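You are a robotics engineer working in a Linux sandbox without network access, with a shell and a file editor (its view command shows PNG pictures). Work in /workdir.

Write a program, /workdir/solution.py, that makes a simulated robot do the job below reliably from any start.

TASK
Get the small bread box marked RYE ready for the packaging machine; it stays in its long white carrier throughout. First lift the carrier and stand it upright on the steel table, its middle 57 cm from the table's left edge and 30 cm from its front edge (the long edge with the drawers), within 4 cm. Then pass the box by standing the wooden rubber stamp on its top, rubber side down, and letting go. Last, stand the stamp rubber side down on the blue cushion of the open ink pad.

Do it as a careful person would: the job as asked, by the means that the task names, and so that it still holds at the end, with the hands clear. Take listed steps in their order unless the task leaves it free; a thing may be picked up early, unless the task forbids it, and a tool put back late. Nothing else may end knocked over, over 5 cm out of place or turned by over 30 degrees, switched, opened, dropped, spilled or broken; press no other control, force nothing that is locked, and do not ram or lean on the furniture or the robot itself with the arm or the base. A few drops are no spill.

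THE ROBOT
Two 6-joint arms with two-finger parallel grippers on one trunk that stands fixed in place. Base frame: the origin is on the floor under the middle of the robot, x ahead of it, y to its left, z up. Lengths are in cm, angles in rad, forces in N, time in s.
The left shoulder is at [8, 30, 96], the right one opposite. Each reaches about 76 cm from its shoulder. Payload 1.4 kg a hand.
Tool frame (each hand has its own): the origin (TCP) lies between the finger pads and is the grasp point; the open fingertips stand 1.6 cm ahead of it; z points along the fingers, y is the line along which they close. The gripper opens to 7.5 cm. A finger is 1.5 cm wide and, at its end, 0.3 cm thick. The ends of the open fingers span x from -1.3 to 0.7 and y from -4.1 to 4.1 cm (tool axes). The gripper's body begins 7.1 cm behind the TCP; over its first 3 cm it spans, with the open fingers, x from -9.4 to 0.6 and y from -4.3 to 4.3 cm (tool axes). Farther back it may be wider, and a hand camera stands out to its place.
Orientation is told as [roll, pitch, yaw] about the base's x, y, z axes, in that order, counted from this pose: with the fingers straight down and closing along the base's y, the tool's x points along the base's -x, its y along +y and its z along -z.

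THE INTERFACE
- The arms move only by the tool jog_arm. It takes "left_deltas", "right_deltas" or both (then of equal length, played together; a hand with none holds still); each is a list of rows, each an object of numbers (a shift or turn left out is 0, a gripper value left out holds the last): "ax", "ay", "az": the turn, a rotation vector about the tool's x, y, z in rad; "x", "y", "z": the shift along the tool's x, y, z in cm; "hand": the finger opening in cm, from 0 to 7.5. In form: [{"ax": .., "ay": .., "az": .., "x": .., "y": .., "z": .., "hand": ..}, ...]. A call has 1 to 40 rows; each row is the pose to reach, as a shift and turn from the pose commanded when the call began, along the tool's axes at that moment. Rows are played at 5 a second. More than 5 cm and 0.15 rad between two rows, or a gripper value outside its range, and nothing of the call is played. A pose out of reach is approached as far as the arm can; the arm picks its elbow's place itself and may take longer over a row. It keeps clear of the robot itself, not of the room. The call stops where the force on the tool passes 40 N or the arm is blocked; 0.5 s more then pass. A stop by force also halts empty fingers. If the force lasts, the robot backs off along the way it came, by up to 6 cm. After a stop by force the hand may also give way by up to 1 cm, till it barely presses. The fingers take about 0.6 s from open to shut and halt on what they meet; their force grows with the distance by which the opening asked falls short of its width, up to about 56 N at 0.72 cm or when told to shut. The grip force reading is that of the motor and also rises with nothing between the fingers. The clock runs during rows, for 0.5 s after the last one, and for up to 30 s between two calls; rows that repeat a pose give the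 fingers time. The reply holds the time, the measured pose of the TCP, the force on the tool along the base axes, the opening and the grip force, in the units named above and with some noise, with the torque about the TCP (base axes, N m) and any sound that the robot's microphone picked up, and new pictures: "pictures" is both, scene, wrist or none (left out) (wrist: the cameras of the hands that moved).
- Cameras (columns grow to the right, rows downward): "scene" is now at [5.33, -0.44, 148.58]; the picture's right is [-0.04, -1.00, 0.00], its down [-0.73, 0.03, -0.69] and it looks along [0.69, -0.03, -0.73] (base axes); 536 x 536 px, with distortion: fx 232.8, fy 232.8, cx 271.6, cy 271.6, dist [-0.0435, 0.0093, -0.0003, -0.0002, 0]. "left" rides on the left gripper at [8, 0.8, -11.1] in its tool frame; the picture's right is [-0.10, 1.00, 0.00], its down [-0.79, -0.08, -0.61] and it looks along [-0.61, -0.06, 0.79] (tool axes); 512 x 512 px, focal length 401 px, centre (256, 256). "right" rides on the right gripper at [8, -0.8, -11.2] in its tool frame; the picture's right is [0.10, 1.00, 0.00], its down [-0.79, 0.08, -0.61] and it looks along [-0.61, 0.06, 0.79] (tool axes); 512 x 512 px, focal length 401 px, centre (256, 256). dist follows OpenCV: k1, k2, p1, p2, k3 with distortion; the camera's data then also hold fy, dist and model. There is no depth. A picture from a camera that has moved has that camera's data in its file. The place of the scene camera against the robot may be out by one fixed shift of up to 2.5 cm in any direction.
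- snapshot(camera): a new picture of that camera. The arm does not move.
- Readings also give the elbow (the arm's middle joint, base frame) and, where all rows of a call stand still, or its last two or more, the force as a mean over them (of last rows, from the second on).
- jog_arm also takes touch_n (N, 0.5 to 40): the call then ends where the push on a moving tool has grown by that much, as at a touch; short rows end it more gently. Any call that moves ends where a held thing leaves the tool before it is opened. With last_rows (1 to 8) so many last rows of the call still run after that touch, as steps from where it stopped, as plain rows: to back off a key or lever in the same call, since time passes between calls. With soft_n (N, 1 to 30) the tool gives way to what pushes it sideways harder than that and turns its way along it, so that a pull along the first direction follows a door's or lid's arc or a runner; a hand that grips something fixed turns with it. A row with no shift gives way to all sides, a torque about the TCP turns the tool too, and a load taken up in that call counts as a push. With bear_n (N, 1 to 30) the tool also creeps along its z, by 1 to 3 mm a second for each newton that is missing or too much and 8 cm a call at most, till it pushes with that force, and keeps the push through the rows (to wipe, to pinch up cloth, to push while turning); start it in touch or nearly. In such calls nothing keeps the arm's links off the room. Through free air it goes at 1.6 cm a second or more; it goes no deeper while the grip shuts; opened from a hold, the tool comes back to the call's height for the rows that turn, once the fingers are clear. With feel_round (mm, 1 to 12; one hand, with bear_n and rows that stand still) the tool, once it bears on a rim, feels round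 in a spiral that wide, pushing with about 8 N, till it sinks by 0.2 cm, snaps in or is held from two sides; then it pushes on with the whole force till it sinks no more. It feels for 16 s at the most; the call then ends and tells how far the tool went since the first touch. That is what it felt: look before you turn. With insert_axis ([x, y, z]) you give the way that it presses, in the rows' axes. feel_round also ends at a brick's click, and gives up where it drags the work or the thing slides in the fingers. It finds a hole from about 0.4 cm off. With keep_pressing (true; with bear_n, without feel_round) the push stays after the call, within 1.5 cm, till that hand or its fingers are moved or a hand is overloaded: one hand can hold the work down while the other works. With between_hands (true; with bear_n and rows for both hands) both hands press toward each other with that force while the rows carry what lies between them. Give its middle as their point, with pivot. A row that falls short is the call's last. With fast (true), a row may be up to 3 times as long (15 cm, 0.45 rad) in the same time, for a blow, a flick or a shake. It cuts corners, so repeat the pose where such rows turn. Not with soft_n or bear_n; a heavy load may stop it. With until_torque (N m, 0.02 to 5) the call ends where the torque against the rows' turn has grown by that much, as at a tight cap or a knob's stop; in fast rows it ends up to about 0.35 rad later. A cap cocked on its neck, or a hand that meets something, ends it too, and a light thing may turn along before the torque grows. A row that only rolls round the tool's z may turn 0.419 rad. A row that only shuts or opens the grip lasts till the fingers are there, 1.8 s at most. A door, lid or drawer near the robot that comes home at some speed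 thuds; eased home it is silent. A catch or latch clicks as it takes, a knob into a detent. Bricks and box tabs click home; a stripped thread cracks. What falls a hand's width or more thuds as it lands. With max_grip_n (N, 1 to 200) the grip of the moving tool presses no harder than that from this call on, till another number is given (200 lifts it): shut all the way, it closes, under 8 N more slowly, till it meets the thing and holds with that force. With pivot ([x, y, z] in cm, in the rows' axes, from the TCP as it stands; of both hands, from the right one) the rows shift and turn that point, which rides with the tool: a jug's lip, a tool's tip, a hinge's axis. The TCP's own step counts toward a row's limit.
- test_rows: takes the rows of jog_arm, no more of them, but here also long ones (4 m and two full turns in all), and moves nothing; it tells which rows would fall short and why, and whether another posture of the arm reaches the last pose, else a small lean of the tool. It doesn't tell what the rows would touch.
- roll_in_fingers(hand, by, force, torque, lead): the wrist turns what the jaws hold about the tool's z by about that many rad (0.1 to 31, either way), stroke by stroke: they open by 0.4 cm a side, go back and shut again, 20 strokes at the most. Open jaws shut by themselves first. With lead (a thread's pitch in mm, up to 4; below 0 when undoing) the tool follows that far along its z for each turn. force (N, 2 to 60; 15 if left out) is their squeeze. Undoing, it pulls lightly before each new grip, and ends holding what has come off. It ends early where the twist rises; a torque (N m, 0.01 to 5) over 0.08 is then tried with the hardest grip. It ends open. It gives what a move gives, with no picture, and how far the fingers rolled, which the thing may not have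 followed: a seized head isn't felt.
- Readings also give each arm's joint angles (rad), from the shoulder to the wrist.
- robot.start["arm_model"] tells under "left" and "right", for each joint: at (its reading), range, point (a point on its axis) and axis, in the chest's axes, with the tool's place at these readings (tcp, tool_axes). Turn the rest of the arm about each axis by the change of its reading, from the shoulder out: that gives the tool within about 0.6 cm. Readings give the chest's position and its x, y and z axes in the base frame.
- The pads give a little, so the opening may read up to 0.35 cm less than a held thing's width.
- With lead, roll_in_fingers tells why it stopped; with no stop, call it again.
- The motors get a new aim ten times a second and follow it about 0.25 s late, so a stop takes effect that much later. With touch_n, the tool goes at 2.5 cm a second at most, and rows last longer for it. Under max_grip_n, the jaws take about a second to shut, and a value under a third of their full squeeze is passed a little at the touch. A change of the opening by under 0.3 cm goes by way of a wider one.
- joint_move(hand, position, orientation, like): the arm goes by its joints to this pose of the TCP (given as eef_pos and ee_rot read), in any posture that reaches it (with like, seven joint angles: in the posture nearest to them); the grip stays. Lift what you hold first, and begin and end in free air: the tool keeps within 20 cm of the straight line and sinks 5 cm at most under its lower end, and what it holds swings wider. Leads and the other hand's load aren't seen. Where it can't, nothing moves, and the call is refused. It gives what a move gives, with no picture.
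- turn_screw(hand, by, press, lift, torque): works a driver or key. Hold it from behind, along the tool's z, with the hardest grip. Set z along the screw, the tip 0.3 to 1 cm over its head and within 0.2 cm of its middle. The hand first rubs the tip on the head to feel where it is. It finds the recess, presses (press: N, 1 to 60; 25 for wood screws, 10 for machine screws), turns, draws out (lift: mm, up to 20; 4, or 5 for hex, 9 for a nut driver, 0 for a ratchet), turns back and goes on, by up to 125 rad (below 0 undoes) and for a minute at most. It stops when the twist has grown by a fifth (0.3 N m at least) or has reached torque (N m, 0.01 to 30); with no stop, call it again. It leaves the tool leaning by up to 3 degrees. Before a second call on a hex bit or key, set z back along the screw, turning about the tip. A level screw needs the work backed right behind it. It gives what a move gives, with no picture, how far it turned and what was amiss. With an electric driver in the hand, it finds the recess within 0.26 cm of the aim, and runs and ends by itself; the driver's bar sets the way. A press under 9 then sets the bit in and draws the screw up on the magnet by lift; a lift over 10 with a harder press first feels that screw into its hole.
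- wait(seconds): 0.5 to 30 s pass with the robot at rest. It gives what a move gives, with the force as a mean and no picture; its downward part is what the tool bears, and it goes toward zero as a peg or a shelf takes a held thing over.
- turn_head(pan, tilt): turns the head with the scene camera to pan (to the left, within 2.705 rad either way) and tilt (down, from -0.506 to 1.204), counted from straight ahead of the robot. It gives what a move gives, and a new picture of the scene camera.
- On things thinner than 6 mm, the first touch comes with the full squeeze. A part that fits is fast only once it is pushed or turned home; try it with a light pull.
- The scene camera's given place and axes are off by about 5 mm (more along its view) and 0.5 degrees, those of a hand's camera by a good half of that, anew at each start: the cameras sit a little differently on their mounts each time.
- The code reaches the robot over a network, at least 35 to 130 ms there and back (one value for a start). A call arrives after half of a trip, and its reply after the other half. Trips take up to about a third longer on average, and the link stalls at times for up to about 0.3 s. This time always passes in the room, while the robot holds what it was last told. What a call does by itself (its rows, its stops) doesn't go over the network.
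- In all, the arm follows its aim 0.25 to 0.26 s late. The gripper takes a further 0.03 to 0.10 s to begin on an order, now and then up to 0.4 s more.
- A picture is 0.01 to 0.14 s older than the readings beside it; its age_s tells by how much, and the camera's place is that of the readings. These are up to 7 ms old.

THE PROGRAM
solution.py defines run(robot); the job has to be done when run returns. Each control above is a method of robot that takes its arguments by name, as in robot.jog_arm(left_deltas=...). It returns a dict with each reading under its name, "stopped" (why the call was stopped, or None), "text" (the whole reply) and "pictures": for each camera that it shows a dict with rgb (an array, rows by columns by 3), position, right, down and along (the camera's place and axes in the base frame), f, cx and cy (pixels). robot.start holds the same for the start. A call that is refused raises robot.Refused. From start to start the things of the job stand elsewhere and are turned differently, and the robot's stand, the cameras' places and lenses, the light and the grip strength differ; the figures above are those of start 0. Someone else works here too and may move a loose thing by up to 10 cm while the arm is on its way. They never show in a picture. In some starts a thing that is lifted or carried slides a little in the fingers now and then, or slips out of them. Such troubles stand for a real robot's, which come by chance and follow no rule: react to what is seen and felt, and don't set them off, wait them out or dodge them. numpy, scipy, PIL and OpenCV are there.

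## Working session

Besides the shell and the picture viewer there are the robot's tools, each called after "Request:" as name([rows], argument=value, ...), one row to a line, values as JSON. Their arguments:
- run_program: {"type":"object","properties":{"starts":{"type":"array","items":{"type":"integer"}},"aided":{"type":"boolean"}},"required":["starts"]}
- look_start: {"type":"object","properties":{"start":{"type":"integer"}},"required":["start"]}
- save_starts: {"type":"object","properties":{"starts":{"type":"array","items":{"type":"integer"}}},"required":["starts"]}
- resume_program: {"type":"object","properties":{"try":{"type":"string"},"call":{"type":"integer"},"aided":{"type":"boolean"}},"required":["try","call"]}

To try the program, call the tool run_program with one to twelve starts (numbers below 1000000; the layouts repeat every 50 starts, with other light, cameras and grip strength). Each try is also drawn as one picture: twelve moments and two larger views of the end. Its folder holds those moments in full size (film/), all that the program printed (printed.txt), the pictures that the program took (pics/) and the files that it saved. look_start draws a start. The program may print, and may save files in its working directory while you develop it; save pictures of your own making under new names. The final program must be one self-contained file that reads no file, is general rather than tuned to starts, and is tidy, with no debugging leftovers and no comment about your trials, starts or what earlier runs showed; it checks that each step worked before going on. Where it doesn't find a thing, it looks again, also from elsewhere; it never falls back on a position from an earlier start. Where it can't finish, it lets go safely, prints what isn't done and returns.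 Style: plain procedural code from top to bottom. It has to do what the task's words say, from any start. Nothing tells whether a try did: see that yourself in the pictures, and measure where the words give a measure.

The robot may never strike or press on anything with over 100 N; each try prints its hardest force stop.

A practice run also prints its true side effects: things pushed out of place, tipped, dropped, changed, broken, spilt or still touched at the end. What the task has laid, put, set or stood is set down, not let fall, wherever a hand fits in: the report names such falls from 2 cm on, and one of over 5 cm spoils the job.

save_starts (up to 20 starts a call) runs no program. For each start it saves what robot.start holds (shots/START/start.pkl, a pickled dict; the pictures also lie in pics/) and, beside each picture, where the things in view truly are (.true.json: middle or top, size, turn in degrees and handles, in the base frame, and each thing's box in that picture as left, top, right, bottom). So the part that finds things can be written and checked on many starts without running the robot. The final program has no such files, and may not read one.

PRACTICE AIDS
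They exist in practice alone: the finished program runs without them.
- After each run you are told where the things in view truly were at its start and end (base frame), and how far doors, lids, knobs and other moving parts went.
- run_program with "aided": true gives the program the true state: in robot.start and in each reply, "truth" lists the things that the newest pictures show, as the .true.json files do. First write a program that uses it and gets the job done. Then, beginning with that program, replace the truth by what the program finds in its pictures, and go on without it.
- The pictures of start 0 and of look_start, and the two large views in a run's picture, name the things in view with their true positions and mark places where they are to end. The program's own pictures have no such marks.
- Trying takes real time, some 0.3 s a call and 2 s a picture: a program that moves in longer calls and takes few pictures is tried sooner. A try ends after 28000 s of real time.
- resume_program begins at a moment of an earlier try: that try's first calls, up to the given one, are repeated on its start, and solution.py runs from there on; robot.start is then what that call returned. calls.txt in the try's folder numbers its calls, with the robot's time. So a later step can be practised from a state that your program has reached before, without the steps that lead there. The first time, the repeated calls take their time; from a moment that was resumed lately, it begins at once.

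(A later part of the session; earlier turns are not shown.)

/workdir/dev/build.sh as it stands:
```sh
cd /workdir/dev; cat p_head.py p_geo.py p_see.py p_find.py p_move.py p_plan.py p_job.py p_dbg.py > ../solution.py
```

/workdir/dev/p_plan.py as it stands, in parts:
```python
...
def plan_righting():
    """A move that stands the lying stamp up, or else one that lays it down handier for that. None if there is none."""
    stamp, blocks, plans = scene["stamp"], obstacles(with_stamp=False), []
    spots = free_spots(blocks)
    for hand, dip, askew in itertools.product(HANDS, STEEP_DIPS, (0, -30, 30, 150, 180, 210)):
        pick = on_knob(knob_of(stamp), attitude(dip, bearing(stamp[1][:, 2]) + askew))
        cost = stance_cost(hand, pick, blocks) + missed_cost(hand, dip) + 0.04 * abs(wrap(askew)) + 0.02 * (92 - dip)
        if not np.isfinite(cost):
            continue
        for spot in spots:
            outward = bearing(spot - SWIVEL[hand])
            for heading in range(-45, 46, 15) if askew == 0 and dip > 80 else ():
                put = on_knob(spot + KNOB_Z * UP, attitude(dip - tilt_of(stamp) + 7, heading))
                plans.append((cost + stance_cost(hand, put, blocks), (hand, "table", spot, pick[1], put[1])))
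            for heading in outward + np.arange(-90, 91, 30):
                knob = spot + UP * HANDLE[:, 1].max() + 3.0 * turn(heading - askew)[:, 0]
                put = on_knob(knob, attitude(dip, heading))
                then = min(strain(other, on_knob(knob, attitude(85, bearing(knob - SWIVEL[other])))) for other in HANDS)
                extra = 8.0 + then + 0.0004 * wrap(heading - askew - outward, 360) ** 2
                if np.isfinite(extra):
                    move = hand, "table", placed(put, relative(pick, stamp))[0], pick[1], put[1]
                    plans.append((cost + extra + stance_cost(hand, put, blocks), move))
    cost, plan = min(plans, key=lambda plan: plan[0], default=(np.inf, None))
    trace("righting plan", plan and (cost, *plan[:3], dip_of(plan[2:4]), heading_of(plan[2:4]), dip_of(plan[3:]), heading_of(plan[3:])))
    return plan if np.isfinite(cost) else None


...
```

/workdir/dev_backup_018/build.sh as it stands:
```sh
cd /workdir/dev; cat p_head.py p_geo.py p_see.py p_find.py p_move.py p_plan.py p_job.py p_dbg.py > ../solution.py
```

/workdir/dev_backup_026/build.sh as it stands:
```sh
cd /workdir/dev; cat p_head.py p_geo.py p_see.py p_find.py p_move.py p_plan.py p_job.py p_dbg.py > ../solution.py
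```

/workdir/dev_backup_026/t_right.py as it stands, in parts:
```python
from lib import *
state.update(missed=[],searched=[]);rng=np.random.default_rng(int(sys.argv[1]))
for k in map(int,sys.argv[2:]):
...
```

```bash
cd /workdir/dev; cat p_find.py
```

```text
# ---------------------------------------------------------------- the table, the boxes and the ink pad

def rectangle_outline(half):
    corners = np.array([[-1, -1, 0], [1, -1, 0], [1, 1, 0], [-1, 1, 0]]) * np.r_[half, 0]
    return lambda eye: np.vstack([edge_points(start, end, np.zeros(3), eye, 0.4)
                                  for start, end in zip(corners, np.roll(corners, 1, axis=0))])


def search_level(view, colour, outline_of, places, yaws, count, apart=4.0):
    """The best fits of a level outline at any of these places and yaws, in the head's picture."""
    if not len(places):
        return []
    eye = view["eye"] - places.mean(axis=0)
    scores = np.array([outline_scores(view, colour, outline_of(turn(-yaw) @ eye), places, turn(yaw), 2)
                       for yaw in yaws])
    return [fit_outline(view, outline_of, colour, (places[index], turn(yaws[scores[:, index].argmax()])),
                        [3, 3, 0.01, 0.01, 0.01, 10], (3, 2, 2))
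            for index in best_apart(places, scores.max(axis=0), count, apart)]


def table_corner(view):
    """The pose of the table's front left corner, or None."""
    steel = ramp(view["lightness"] + 2 * view["warmth"] - np.median(view["lightness"]), -1.0, 0.5)

    def edges(eye):
        return np.vstack([edge_points(np.zeros(3), np.array(end), np.array([9.0, -9.0, 0.0]), eye, 1.0)
                          for end in ([45.0, 0.0, 0.0], [0.0, -75.0, 0.0])])

    places = grid(np.array([42.0, 45.0, TABLE_Z]), 0, (24, 0.8), (28, 0.8), (0, 1))
    pose, quality = search_level(view, steel, edges, places, np.arange(-9, 9.1, 1.5), 1)[0]
    return shifted(pose, -EDGE_GLARE * pose[1][:, 1]) if quality > 0.5 else None


def table_places(table, height, step):
    """Points at a height over the part of the table that the arms can work on."""
    return grid(table[0] + table[1] @ [27, -44, height], yaw_of(table), (28, step), (47, step), (0, 1))


def box_silhouette(middle, half, eye, rounding=0.0, spacing=0.3):
    half, parts = half - rounding, []
    for axis, signs in itertools.product(range(3), itertools.product((-1, 1), repeat=2)):
        corner, along = np.insert(signs, axis, 0) * half, np.eye(3)[axis] * half
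        facing = np.delete((eye - middle - corner) * corner, axis) > 0
        if facing[0] != facing[1]:
            parts.append(edge_points(middle + corner - along, middle + corner + along, middle, eye, spacing))
    outline = np.vstack(parts)
    outline[:, :3] += rounding * outline[:, 3:]
    return outline


def loose_boxes(view, table):
    """The poses of the other bread box and the loaf, which the hands must keep off."""
    kraft, half = wood_map(view), np.array([BOX_HALF, BOX_HALF, BOX_TOP / 2 - 0.25])
    places = table_places(table, 0.0, 0.7)
    places = places[sample(cv2.blur(kraft, (21, 27)), project(view, places + UP * half[2])) > 0.6]
    fits = search_level(view, kraft, lambda eye: box_silhouette(UP * half[2], half, eye, spacing=0.8),
                        places, np.arange(-45, 45, 7.5), 5, apart=11.0)
    if DEBUG: print('   boxes', [(f[0][0][:2].round().tolist(), round(f[1], 2)) for f in fits])
    return [pose for pose, quality in fits if quality > 0.5]


def cushion_from_afar(view, table):
    """The pose of the blue cushion's top in the head's picture, or None."""
    blue = ramp(-view["warmth"], 0.2, 0.55)
    places = table_places(table, CUSHION_TOP, 0.5)
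    places = places[sample(cv2.blur(blue, (7, 7)), project(view, places)) > 0.7]
    fits = []
    for pose, quality in search_level(view, blue, rectangle_outline(CUSHION_HALF), places, np.arange(0, 180, 7.5), 5):
        inside = grid(pose[0], yaw_of(pose), (4, 1), (2, 1), (0, 1))
        fits.append((pose, quality * sample(blue, project(view, inside)).mean()))
    if DEBUG: print('   cushion', [round(f[1], 2) for f in fits])
    pose, quality = max(fits, key=lambda fit: fit[1], default=(None, 0))
    return pose if quality > 0.4 else None


def cushion_close(view, guess, reach, stamp=None):
    """The pose of the cushion's top in a hand's picture, or None. The stamp may hide a part of it."""
    blue, rim = ramp(-view["warmth"], 0.12, 0.32), rectangle_outline(CUSHION_HALF)

    def outline_of(eye):
        outline = rim(eye)
        if stamp is None:
            return outline
        points, eye = ((guess[0] + part @ guess[1].T - stamp[0]) @ stamp[1] for part in (outline[:, :3], eye))
        return outline[~(behind_block(points, eye, 0.4) | behind_handle(points, eye, 0.4))]

    places = grid(guess[0], bearing(guess[0] - view["eye"]), (reach, reach / 5), (reach, 0.3), (0.65 * reach, 0.22))
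    fits = []
    for yaw, roll in itertools.product((-6, 0, 6), (-4, 0, 4)):
        axes = spin(np.radians(roll) * view["axes"][2]) @ guess[1] @ turn(yaw)
        outline = outline_of(axes.T @ (view["eye"] - guess[0]))
        if len(outline) < 15:
            return None
        scores = outline_scores(view, blue, outline, places, axes, 4)
        pose, quality = fit_outline(view, outline_of, blue, (places[scores.argmax()], axes), [3, 3, 2, 3, 3, 4])
        pixels, normals = outline_pixels(view, pose, outline)
        pixels, normals = (values[in_picture(view, pixels)] for values in (pixels, normals))
        inner, outer = pixels - 4.5 * normals, pixels + 5 * normals
        unframed = np.linalg.norm(sample(view["tones"], inner) - sample(view["tones"], outer), axis=1) < 0.25
        if quality > 0 and (sample(blue, inner) * unframed).mean() < 0.05:
            fits.append((pose, quality * (sample(blue, inner) * (sample(view["warmth"], outer) < 0.4)).mean()))
    if DEBUG: print('   cushion close', np.round([f[1] for f in fits], 2))
    pose, quality = max(fits, key=lambda fit: fit[1], default=(None, 0))
    return pose if quality > 0.4 else None


# ---------------------------------------------------------------- the carrier

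def dark_spots(view, radius):
    """A map of how much darker than a plain ring round it each spot of about this radius is."""
    soft = cv2.GaussianBlur(view["lightness"], (0, 0), radius / 2.5)
    around = np.array([np.roll(soft, np.rint(1.8 * radius * turn(yaw)[:2, 0]).astype(int), axis=(0, 1))
                       for yaw in range(0, 360, 30)])
    return around.min(axis=0) - soft - 0.3 * np.ptp(around, axis=0)


def bolt_pixels(view, pose):
    return project(view, pose[0][..., None, :] + BOLTS @ pose[1].T)


def carrier_from_afar(view, table, height_spread=0.01):
    """The poses of the carrier and of the lid of the box in it, from the head's picture, or None."""
    kraft = wood_map(view)
    places = table_places(table, BOX_TOP, 0.6)
    places = places[sample(cv2.blur(kraft, (17, 13)), project(view, places)) > 0.3]
    lids = search_level(view, kraft, rectangle_outline([BOX_HALF] * 2), places, np.arange(-45, 45, 5), 4, apart=9.0)
    dots = np.clip(cv2.blur(view["lightness"], (7, 1)) - view["lightness"], -0.05, 0.15)
    dots = np.minimum(dots, cv2.medianBlur(view["lightness"], 5) - view["lightness"])
    best, found = 0.045, None
    for lid, quality in lids:
        lid = lid[0], turn(wrap(yaw_of(lid), 90))
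        ring = lid[0] + RING_RADIUS * np.array([turn(yaw)[:, 0] for yaw in range(0, 360, 15)])
        tint = sample(view["tones"], project(view, np.array([ring, lid[0] + 1.5 * (ring - lid[0])]))).mean(axis=1)
        if DEBUG: print('   lid', lid[0].round(1), round(quality, 2), (tint[0] - tint[1]).round(2))
        if quality < 0.4 or (tint[0] - tint[1])[1:].min() < 0.0:
            continue
        depths = np.arange(-1.5, 1.6, 0.5)[:, None, None] * height_spread
        sight = (lid[0] - view["eye"]) / (lid[0] - view["eye"])[2]
        places = grid(lid[0] - lid[1] @ LID_IN_CARRIER, yaw_of(lid), (1.6, 0.2), (4.0, 0.2), (0, 1))
        places = (places + np.unique(depths.round(1), axis=0) * sight).reshape(-1, 3)
        for axes in (lid[1] @ turn(yaw) for yaw in np.arange(-4, 4.1, 0.8)):
            scores = sample(dots, bolt_pixels(view, (places, axes))).mean(axis=1)
            if scores.max() > best:
                best, found = scores.max(), ((places[scores.argmax()], axes), lid)
    if DEBUG: print('   bolts', best)
    if found is None:
        return None
    pose, lid = found
    window = bolt_pixels(view, pose)[:, None] + grid(np.zeros(3), 0, (1.5, 0.25), (1.5, 0.25), (0, 1))[:, :2]
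    weights = np.maximum(sample(dots, window), 0) ** 2
    seen = weights.max(axis=1) > 0.02 ** 2
    centres = (window * weights[..., None]).sum(axis=1)[seen] / weights.sum(axis=1)[seen, None]
    pose = settle_pose(pose, lambda trial: 4 * (bolt_pixels(view, trial)[seen] - centres).ravel(),
                       (np.r_[pose[0][:2], TABLE_Z], pose[1]), [3, 3, height_spread, 0.01, 0.01, 10])
    return pose, lid


def bolt_heads(view):
    """The centres of all that looks like a bolt's head in a hand's picture."""
    centres = []
    for radius in (5, 7.5, 11):
        spots = dark_spots(view, radius)
        peaks = (spots > 0.15) & (spots >= cv2.dilate(spots, np.ones((15, 15))))
        half = int(1.8 * radius)
        for pixel in np.argwhere(peaks)[:, ::-1]:
            if not in_picture(view, pixel, half) or any(np.linalg.norm(pixel - other) < half for other in centres):
                continue
            patch = view["lightness"][pixel[1] - half:pixel[1] + half + 1, pixel[0] - half:pixel[0] + half + 1]
            dark = patch < 0.6 * np.percentile(patch, 70) + 0.4 * patch.min()
            contours = cv2.findContours(dark.astype(np.uint8), cv2.RETR_EXTERNAL, cv2.CHAIN_APPROX_NONE)[0]
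            hull = cv2.moments(cv2.convexHull(max(contours, key=len)))
            if hull["m00"] > 15:
                centres.append(pixel - half + np.array([hull["m10"], hull["m01"]]) / hull["m00"])
    return np.array(centres).reshape(-1, 2)


def carrier_close(view, guess):
    """The carrier's pose from the bolts on its front, in a hand's picture. None unless three are seen."""
    heads = bolt_heads(view)
    if len(heads) < 3:
        return None
    sights = sight_lines(view, heads)
    sights /= np.hypot(sights[:, :1], sights[:, 1:2])
    best, found = 2.0, None
    for upper, lower in itertools.permutations(range(len(heads)), 2):
        drop = sights[upper] - sights[lower]
        if drop[2] < max(3 * np.hypot(*drop[:2]), 0.05):
            continue
        bolt = view["eye"] + sights[upper] * BOLT_GAP / drop[2]
        places = bolt - BOLTS[::2] @ guess[1].T
        column = np.linalg.norm(places - guess[0], axis=1).argmin()
        if np.linalg.norm(places[column] - guess[0]) > 7:
            continue
        pose, matches = (places[column], guess[1]), {2 * column: upper, 2 * column + 1: lower}
        for weight, gate in ((0.3, 50), (0.15, 20), (0.5, 8), (2.0, 3)):
            pose = settle_pose(pose, lambda trial: weight * (bolt_pixels(view, trial)[list(matches)]
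                                                             - heads[list(matches.values())]).ravel(),
                               guess, [4, 4, 3, 4, 4, 4])
            gaps = np.linalg.norm(bolt_pixels(view, pose)[:, None] - heads, axis=-1)
            matches = {bolt: gaps[bolt].argmin() for bolt in np.flatnonzero(gaps.min(axis=1) < gate)}
        merit = np.exp(-0.5 * (gaps.min(axis=1) / 1.5) ** 2).sum() - 0.05 * np.linalg.norm(pose[0] - guess[0])
        if len(matches) >= 3 and merit > best:
            best, found = merit, pose
    if DEBUG: print('   close', len(heads), best)
    return found


def bolt_level(view, expected):
    """How high over the camera a bolt is that lies about at the expected point or lower. None if it isn't seen."""
    sight = expected - view["eye"]
    points = grid(expected - 1.1 * UP, bearing(sight), (0, 1), (1.2, 0.05), (3.4, 0.05))
    pixels = project(view, points)
    merits = sample(dark_spots(view, 0.42 * view["focal"][0] / (sight @ view["axes"][2])), pixels)
    merits *= in_picture(view, pixels)
    if DEBUG: print('   bolt', merits.max())
    if merits.max() < 0.25:
        return None
    tops = points[merits > 0.6 * merits.max(), 2]
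    return tops[tops > tops.max() - 1.0].mean() - view["eye"][2]


# ---------------------------------------------------------------- the stamp

def knob_of(stamp):
    return stamp[0] + stamp[1] @ (KNOB_Z * UP)


def lying(stamp):
    return tilt_of(stamp) > 45


def handle_outline(eye):
    heights = np.r_[np.arange(1.95, 7.1, 0.25), np.arange(7.15, 7.75, 0.07)]
    radii = np.interp(heights, *HANDLE.T)
    slopes = (np.interp(heights + 0.08, *HANDLE.T) - np.interp(heights - 0.08, *HANDLE.T)) / 0.16
    cosines = (radii + slopes * (eye[2] - heights)) / np.hypot(*eye[:2])
    parts = []
    for side in (-1, 1):
        angles = np.arctan2(eye[1], eye[0]) + side * np.arccos(np.clip(cosines, -1, 1))
        outward = np.c_[np.cos(angles), np.sin(angles)]
        parts.append(np.c_[outward * radii[:, None], heights, unit(np.c_[outward, -slopes])][np.abs(cosines) < 1])
    return np.vstack(parts)


def block_outline(eye):
    """The silhouette of the wooden block with its rounded edges, and the rim of the rubber under it."""
    half = np.r_[BLOCK_HALF, (BLOCK_TOP - RUBBER_TOP) / 2]
    wood = box_silhouette(UP * (RUBBER_TOP + half[2]), half, eye, rounding=0.18)
    parts = [wood[(wood[:, 2] > RUBBER_TOP + 0.15) | (eye[2] < 0)]]
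    for axis, sign in itertools.product(range(2), (-1, 1)):
        corner, along = np.eye(3)[axis] * sign * RUBBER_HALF[axis], np.eye(3)[1 - axis] * RUBBER_HALF[1 - axis]
        if (eye - corner) @ corner > 0 and eye[2] > 0:
            parts.append(edge_points(corner - along, corner + along, corner + UP, eye))
    return np.vstack(parts)


def behind_block(points, eye, margin):
    """Which of these points, given in the stamp's frame, its block hides from the eye."""
    sight = points[:, None] + unit(eye - points)[:, None] * np.arange(0.2, 14.0, 0.2)[:, None]
    return (np.abs(sight - UP * BLOCK_TOP / 2) < np.r_[BLOCK_HALF, BLOCK_TOP / 2] + margin).all(axis=2).any(axis=1)


def behind_handle(points, eye, margin):
    sight = points[:, None] + unit(eye - points)[:, None] * np.arange(0.2, 14.0, 0.2)[:, None]
    radii = np.interp(sight[..., 2], *HANDLE.T, left=-9.0, right=-9.0)
    return (np.hypot(sight[..., 0], sight[..., 1]) < radii + margin).any(axis=1)


def stamp_outline(eye):
    handle, block = handle_outline(eye), block_outline(eye)
    return np.vstack([handle[~behind_block(handle[:, :3], eye, 0.0)], block[~behind_handle(block[:, :3], eye, 0.05)]])


def standing_stamp_close(view, guess, reach):
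    """The pose of the upright stamp in a hand's picture, within reach of the guess, and the quality of the fit."""
    wood, heading = wood_map(view), bearing(guess - view["eye"])
    places = grid(guess, heading, (reach, 1.0), (reach, 0.2), (3.0, 0.25))
    places = places[(places - view["eye"]) @ view["axes"][2] > 9]
    scores = outline_scores(view, wood, handle_outline(view["eye"] - guess), places, np.eye(3), 3.5)
    fits = []
    for index in best_apart(places, scores, 3, 2.2):
        pose = fit_outline(view, handle_outline, wood, (places[index], np.eye(3)), [2, 2, 2, 2, 2, 1], (8, 4))[0]
        nearby = grid(pose[0], heading, (0.6, 0.6), (0.1, 0.1), (0.3, 0.15))
        turns = [pose[1] @ turn(yaw) for yaw in range(0, 180, 6)]
        merits = [outline_scores(view, wood, block_outline(axes.T @ (view["eye"] - pose[0])), nearby, axes, 4).max()
                  for axes in turns]
        for choice in best_apart(np.array(turns)[:, :, 0], np.array(merits), 2, 0.3):
            fits.append(fit_outline(view, stamp_outline, wood, (pose[0], turns[choice]), [2, 2, 2, 2, 2, 20]))
    return max(fits, key=lambda fit: fit[1])


def stamp_about(view, guess, reach, twists, spread):
    """The stamp's pose in a hand's picture, and the quality of the fit.

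    It is sought within reach of the guess, turned about its knob by each of these rotation vectors.
    """
    wood, knob, starts = wood_map(view), knob_of(guess), []
    step = 0.1 + reach / 22
    nearby = knob + grid(np.zeros(3), 0, (reach, step), (reach, step), (min(reach, 3.0), 4 * step)) @ view["axes"]
    for twist in twists:
        axes = spin(twist) @ guess[1]
        feet = nearby - axes @ (KNOB_Z * UP)
        outline = stamp_outline(axes.T @ (view["eye"] - knob) + KNOB_Z * UP)[::2]
        scores = outline_scores(view, wood, outline, feet, axes, 4)
        starts.append((scores.max(), (feet[scores.argmax()], axes), np.linalg.norm(twist)))
    starts.sort(key=lambda start: -start[0])
    fits = [(fit_outline(view, stamp_outline, wood, pose, spread), twist) for _, pose, twist in starts[:4]]
    return max(fits, key=lambda fit: fit[0][1] - 0.15 * min(fit[1], 0.4))[0]


def stamp_again(view, last):
    """The stamp's pose when it is about where it last was but may lean more, and the quality of the fit."""
    leans = np.radians([0, -10, 10, -22, 22])[:, None] * view["axes"][0]
    return stamp_about(view, last, 1.7, leans, [1, 1, 1, 3, 3, 4])


def stamp_close(view, guess, reach):
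    """The pose of the stamp, resting about as guessed and within reach of there, and the quality of the fit."""
    if lying(guess):
        return stamp_about(view, guess, reach, np.radians(np.arange(-18, 19, 9))[:, None] * UP, [2, 2, 2, 6, 6, 8])
    fits = [stamp_again(view, guess), standing_stamp_close(view, guess[0], reach)]
    return max(fits, key=lambda fit: fit[1] - 0.01 * max(tilt_of(fit[0]) - 8, 0))


def stamp_anyhow(view, ground):
    """The pose of the stamp, however it rests near this point, and the quality of the fit."""
    fits = [standing_stamp_close(view, ground, 6.0)]
    if fits[0][1] < 0.75:
        for rest, yaw in itertools.product((ON_ITS_SIDE, ON_ITS_END), range(0, 360, 45)):
            pose, quality = stamp_close(view, placed((ground, turn(yaw)), rest), 5.0)
            if quality > 0.64 and abs(pose[0][2] - ground[2] - rest[0][2]) < 3.5:
                fits.append((pose, quality))
    return max(fits, key=lambda fit: fit[1])


def resting_outline(rest):
    """The outline of the stamp as it rests in this way, in a level frame on the table."""
    def outline_of(eye):
        outline = stamp_outline(rest[1].T @ (eye - rest[0]))
        return np.hstack([rest[0] + outline[:, :3] @ rest[1].T, outline[:, 3:] @ rest[1].T])
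    return outline_of


def stamp_from_afar(view, table, boxes):
    """The likeliest places of the stamp in the head's picture, as standing poses: only a hand can tell if it lies."""
    wood = wood_map(view)
    slim = cv2.morphologyEx(wood, cv2.MORPH_TOPHAT, np.ones((17, 17)))
    places = table_places(table, 0.0, 1.0)
    for box in boxes:
        places = places[np.abs((places - box[0]) @ box[1]).max(axis=1) > BOX_HALF + 1]
    scores = sample(cv2.GaussianBlur(slim * ramp(view["warmth"], 0.3, 0.7), (0, 0), 3), project(view, places + 2 * UP))
    fits = []
    for seed in best_apart(places, scores, 3, 8.0):
        if scores[seed] < 0.2:
            break
        nearby, poses, merits = grid(places[seed], 0, (4.5, 0.45), (4.5, 0.45), (0, 1)), [], []
        for rest, span in RESTS:
            pose, quality = search_level(view, wood, resting_outline(rest), nearby, np.arange(0, span, 12), 1)[0]
            outline = resting_outline(rest)(pose[1].T @ (view["eye"] - pose[0]))
            pixels, normals = outline_pixels(view, pose, outline)
            contrast = sample(wood, pixels - 1.5 * normals) - sample(wood, pixels + 2.5 * normals)
            poses.append(pose)
            merits.append(quality * contrast.mean())
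        fits.append((poses[0 if merits[0] > 0.7 * max(merits) else np.argmax(merits)], max(merits)))
        if DEBUG: print('   stamp', fits[-1][0][0].round(), np.round(merits, 2))
    return [pose for pose, merit in sorted(fits, key=lambda fit: -fit[1]) if merit > 0.27]
```

```bash
cd /workdir/dev; nproc; cat lib.py; cp -r /workdir/dev /workdir/dev_backup_029 2>/dev/null; sed -i "s/state.update(missed=\[\],searched=\[\]);/state.update(missed=[],searched=[],reads_high=dict.fromkeys(HANDS,1.0));/" t_right.py; bash build.sh; (time python3 t_right.py 1 0 2 3 4 5 6 7 8 9 10) 2>&1 | tail -40
```

```text
2
import os,glob,json,pickle,time,sys
D=os.path.dirname(os.path.abspath(__file__))
for _f in ('p_head','p_geo','p_see','p_find','p_move','p_plan','p_job'):
    if os.path.exists(D+'/'+_f+'.py'): exec(compile(open(D+'/'+_f+'.py').read(),_f+'.py','exec'))
def shot(path):
    c=json.load(open(path+'.json'));c['rgb']=cv2.imread(path+'.png')[...,::-1].copy();return c
def frames(run):
    """(index, camera, path, reading, truth dict so far)"""
    L=pickle.load(open(run+'/log.pkl','rb'));files=sorted(glob.glob(run+'/pics/*.png'))
    groups={}
    for f in files: groups.setdefault(os.path.basename(f)[:3],[]).append(f[:-4])
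    keys=sorted(groups);k=0;T={};last=None;out=[]
    for i,(name,r,pics,aim) in enumerate(L):
        if 'left_eef_pos' in r: last=r
        now={t['name']+('T' if 'top' in t else ''):t for t in r.get('truth',[])}
        T=dict(T,**now)
        if pics:
            g=groups[keys[k]];k+=1
            for cam in pics:
                p=[f for f in g if f.endswith(cam)]
                if p: out.append((i,cam,p[0],last,T,now))
    return out
def draw(im,px,col=(0,255,0),z=1):
    for u,v in px.reshape(-1,2): cv2.circle(im,(int((u+.5)*z*16-8),int((v+.5)*z*16-8)),16,col,-1,cv2.LINE_AA,4)
def sheet(ims,cols,out=D+'/m.png'):
    ims=list(ims)
    while len(ims)%cols: ims.append(ims[0]*0)
    cv2.imwrite(out,np.vstack([np.hstack(ims[i:i+cols]) for i in range(0,len(ims),cols)]))
def crop(s,px,size=300,label='',flip=True,pad=1.25,more=()):
    c=(px.max(0)+px.min(0))/2;h=max((px.max(0)-px.min(0)).max()*pad/2,12);z=size/(2*h);sg=-1 if flip else 1
    M=np.array([[sg*z,0,size/2-sg*z*c[0]],[0,sg*z,size/2-sg*z*c[1]]])
    im=cv2.warpAffine(s['rgb'][...,::-1].copy(),M,(size,size),flags=cv2.INTER_CUBIC)
    draw(im,px@M[:,:2].T+M[:,2])
    for m in more: draw(im,m@M[:,:2].T+M[:,2],(255,0,255))
    for i,l in enumerate(label.split('\n')): cv2.putText(im,l,(3,13+14*i),0,.42,(0,0,0),3); cv2.putText(im,l,(3,13+14*i),0,.42,(0,255,255),1)
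    return im
DEBUG=int(os.environ.get('DEBUG',0))
def trace(*a): pass
def rundir(n): return sorted(glob.glob('/workdir/runs/%03d_*'%int(n)))[0] if str(n).isdigit() else n
def events(run):
    """trace entries with the latest picture: (call, name, value, frame)"""
    F=frames(run);out=[]
    for i,name,val in pickle.load(open(run+'/trace.pkl','rb')):
        f=[x for x in F if x[0]<=i]
        out.append((i,name,val,f[-1] if f else None))
    return out
def fmt(x): return '<%.2f %.2f %.2f y%.0f t%.0f>' % (*x[0], yaw_of(x), tilt_of(x))
 0 [ 55. -31.] dir -18 t90: r [ 44. -33.] d50>50 h12>26 | r [ 47. -33.] d85>2 h-4>0 | UP 2s
 0 [51. -4.] dir -62 t90: r [ 44. -33.] d50>50 h-32>26 | r [ 47. -33.] d85>2 h-4>0 | UP 2s
 0 [ 53. -10.] dir -89 t90: r [ 47. -33.] d100>17 h-89>0 | UP 2s
 2 [55. 11.] dir -76 t90: l [45. 24.] d50>50 h-46>-11 | l [47. 22.] d85>2 h-41>0 | UP 1s
 2 [51.  4.] dir 145 t107: l [46. 25.] d72>72 h-65>79 | l [47. 22.] d100>0 h-71>0 | UP 3s
 2 [49. 14.] dir -90 t90: l [47. 22.] d85>2 h-90>0 | UP 2s
 3 [46.  8.] dir -14 t90: l [39. 27.] d72>72 h-14>-5 | l [42. 18.] d92>9 h-5>-15 | UP 3s
 3 [53.  5.] dir 100 t107: NONE 0s
 3 [ 44. -16.] dir 42 t90: r [42. -9.] d85>2 h42>0 | UP 2s
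 4 [52. -7.] dir -139 t107: r [ 40. -25.] d72>72 h11>95 | r [42. -9.] d100>0 h-55>0 | UP 4s
 4 [57. 30.] dir 165 t107: l [40. 25.] d72>72 h15>-95 | l [42.  9.] d100>0 h55>0 | UP 4s
 4 [42. -0.] dir -53 t107: r [42. -9.] d100>0 h-53>0 | UP 3s
 5 [56.  4.] dir -177 t90: l [46. 24.] d50>50 h-27>78 | l [47. 21.] d85>2 h-72>0 | UP 3s
 5 [ 55. -21.] dir 53 t107: r [ 44. -33.] d50>50 h23>-34 | r [47.  3.] d92>-8 h-4>15 | UP 1s
 5 [ 47. -26.] dir -44 t107: r [47.  3.] d92>-8 h-44>15 | UP 2s
 7 [41. -5.] dir -101 t107: l [39. 31.] d50>50 h-101>2 | l [42. 13.] d100>0 h2>0 | UP 4s
 7 [45. -5.] dir -13 t107: r [ 39. -32.] d60>60 h-13>-3 | r [ 42. -14.] d100>0 h-3>0 | UP 3s
 7 [44.  3.] dir -38 t107: l [39. 31.] d60>60 h-38>2 | l [42. 13.] d100>0 h2>0 | UP 3s
 8 [48. -2.] dir -118 t107: r [ 39. -32.] d100>100 h-88>27 | r [ 42. -14.] d100>0 h-3>0 | UP 3s
 8 [ 45. -11.] dir 76 t90: r [ 42. -14.] d85>2 h76>0 | UP 2s
 8 [55. 19.] dir 114 t90: l [39. 14.] d85>85 h84>-55 | l [42. 13.] d85>2 h-25>0 | UP 3s
 9 [48. 37.] dir 94 t90: l [42. 32.] d100>17 h94>0 | UP 2s
 9 [53.  4.] dir -48 t90: NONE 0s
 9 [52. -4.] dir 123 t90: r [ 39. -31.] d50>50 h93>-32 | r [ 42. -22.] d92>9 h-2>-15 | UP 3s
10 [45. 28.] dir -85 t107: l [42.  9.] d100>0 h-85>0 | UP 2s
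10 [47. 11.] dir -121 t90: l [42. 27.] d100>17 h-121>0 | UP 3s
10 [49.  3.] dir -98 t90: l [39. 27.] d60>60 h-68>25 | l [42. 18.] d92>9 h-5>-15 | UP 3s

real	1m4.865s
user	1m4.730s
sys	0m0.064s
```

```bash
cd /workdir/dev; (python3 t_right.py 2 11 12 13 14 15 16 17 18 19 20 21 22 23 24 25 26 27 28 29 > /tmp/a.txt 2>&1) & 
cd /workdir; rm -rf devb; mkdir devb; cp dev/p_*.py dev/lib.py dev/t_right.py devb/; cd devb; sed -i 's/(0, -30, 30, 150, 180, 210)/(0, -30, 30, -55, 55, 125, 150, 180, 210, 235)/' p_plan.py; python3 t_right.py 2 11 12 13 14 15 16 17 18 19 20 21 22 23 24 25 26 27 28 29 > /tmp/b.txt 2>&1; wait; grep -c UP /tmp/a.txt /tmp/b.txt; grep NONE /tmp/a.txt; echo; grep NONE /tmp/b.txt; echo; diff <(sed 's/ [0-9]*s$//' /tmp/a.txt) <(sed 's/ [0-9]*s$//' /tmp/b.txt)
```

```text
/tmp/a.txt:40
/tmp/b.txt:42
11 [51. -4.] dir 20 t107: NONE 0s
15 [51.  2.] dir -13 t107: NONE 0s
18 [ 57. -13.] dir -74 t107: NONE 0s
19 [55. -1.] dir 42 t107: NONE 0s
22 [ 49. -17.] dir 96 t90: NONE 0s
26 [ 57. -10.] dir 4 t107: NONE 0s
28 [ 51. -27.] dir -4 t107: NONE 0s

11 [51. -4.] dir 20 t107: NONE 0s
15 [51.  2.] dir -13 t107: NONE 0s
19 [55. -1.] dir 42 t107: NONE 0s
26 [ 57. -10.] dir 4 t107: NONE 0s
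28 [ 51. -27.] dir -4 t107: NONE 0s

3c3
< 11 [44. 10.] dir 152 t107: l [40. 38.] d72>72 h-58>99 | l [42.  9.] d100>0 h-51>0 | UP
---
> 11 [44. 10.] dir 152 t107: l [39. 37.] d85>85 h-83>99 | l [42.  9.] d100>0 h-26>0 | UP
5c5
< 12 [48. 23.] dir -176 t90: l [40. 24.] d100>100 h34>-95 | l [42. 27.] d100>17 h55>0 | UP
---
> 12 [48. 23.] dir -176 t90: l [39. 27.] d100>100 h-121>55 | l [42. 18.] d92>9 h0>-15 | UP
8,10c8,10
< 13 [53. -9.] dir -146 t107: r [ 46. -30.] d72>72 h4>86 | r [ 47. -33.] d100>0 h-64>0 | UP
< 13 [48. 15.] dir 164 t107: l [45. 19.] d92>92 h14>-102 | l [47. 21.] d100>0 h48>0 | UP
< 14 [ 53. -22.] dir -147 t107: r [ 45. -35.] d85>85 h63>-93 | r [ 47. -32.] d100>0 h57>0 | UP
---
> 13 [53. -9.] dir -146 t107: r [ 44. -35.] d100>100 h-91>86 | r [47.  3.] d92>-8 h31>15 | UP
> 13 [48. 15.] dir 164 t107: l [44. 20.] d100>100 h-141>78 | l [47. -6.] d92>-8 h23>-15 | UP
> 14 [ 53. -22.] dir -147 t107: r [ 44. -32.] d85>85 h-92>57 | r [47.  4.] d92>-8 h2>15 | UP
13c13
< 15 [ 50. -20.] dir -153 t107: r [ 40. -35.] d92>92 h57>-93 | r [ 42. -14.] d100>0 h57>0 | UP
---
> 15 [ 50. -20.] dir -153 t107: r [ 39. -32.] d100>100 h-98>57 | r [ 42. -14.] d100>0 h2>0 | UP
23,24c23,24
< 18 [ 57. -13.] dir -74 t107: NONE
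< 18 [ 47. -17.] dir -139 t107: r [ 46. -30.] d100>100 h71>-86 | r [ 47. -27.] d100>0 h64>0 | UP
---
> 18 [ 57. -13.] dir -74 t107: r [ 44. -27.] d50>50 h-19>64 | r [47.  9.] d92>-8 h9>15 | UP
> 18 [ 47. -17.] dir -139 t107: r [ 44. -27.] d85>85 h-84>64 | r [47.  9.] d92>-8 h9>15 | UP
29c29
< 21 [53. 28.] dir -148 t107: l [41. 30.] d85>85 h2>85 | l [42.  9.] d100>0 h-65>0 | UP
---
> 21 [53. 28.] dir -148 t107: l [39. 27.] d100>100 h-93>55 | l [42.  9.] d100>0 h0>0 | UP
32c32
< 22 [ 49. -17.] dir 96 t90: NONE
---
> 22 [ 49. -17.] dir 96 t90: r [ 34. -29.] d50>50 h-29>-84 | r [ 37. -36.] d100>17 h41>15 | UP
42c42
< 26 [49. 19.] dir 156 t90: l [45. 34.] d92>92 h-54>91 | l [47. 31.] d92>9 h-59>0 | UP
---
> 26 [49. 19.] dir 156 t90: l [44. 31.] d85>85 h101>-59 | l [47. 31.] d85>2 h-4>0 | UP
```

```bash
cd /workdir; rm -rf devb; cd dev; bash build.sh; tail -5 ../solution.py | cut -c1-100; grep -c "fake" ../solution.py; ls ../runs | tail -30
```

```text
    try: _run(Spy(robot))
    except Exception:
        LINES.append(traceback.format_exc()); print('CRASH', traceback.format_exc()[-400:])
    finally:
        pickle.dump(LOG, open('log.pkl', 'wb')); pickle.dump(TRACE, open('trace.pkl', 'wb')); open('
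0
027_start109
027_start110
027_start111
027_start112
027_start114
027_start115
027_start116
027_start117
027_start118
027_start120
027_start151
027_start169
028_start121
028_start122
028_start123
028_start124
028_start125
028_start126
028_start127
028_start128
028_start129
028_start161
028_start162
028_start201
029_start152
029_start155
029_start157
029_start163
029_start201
029_start219
```

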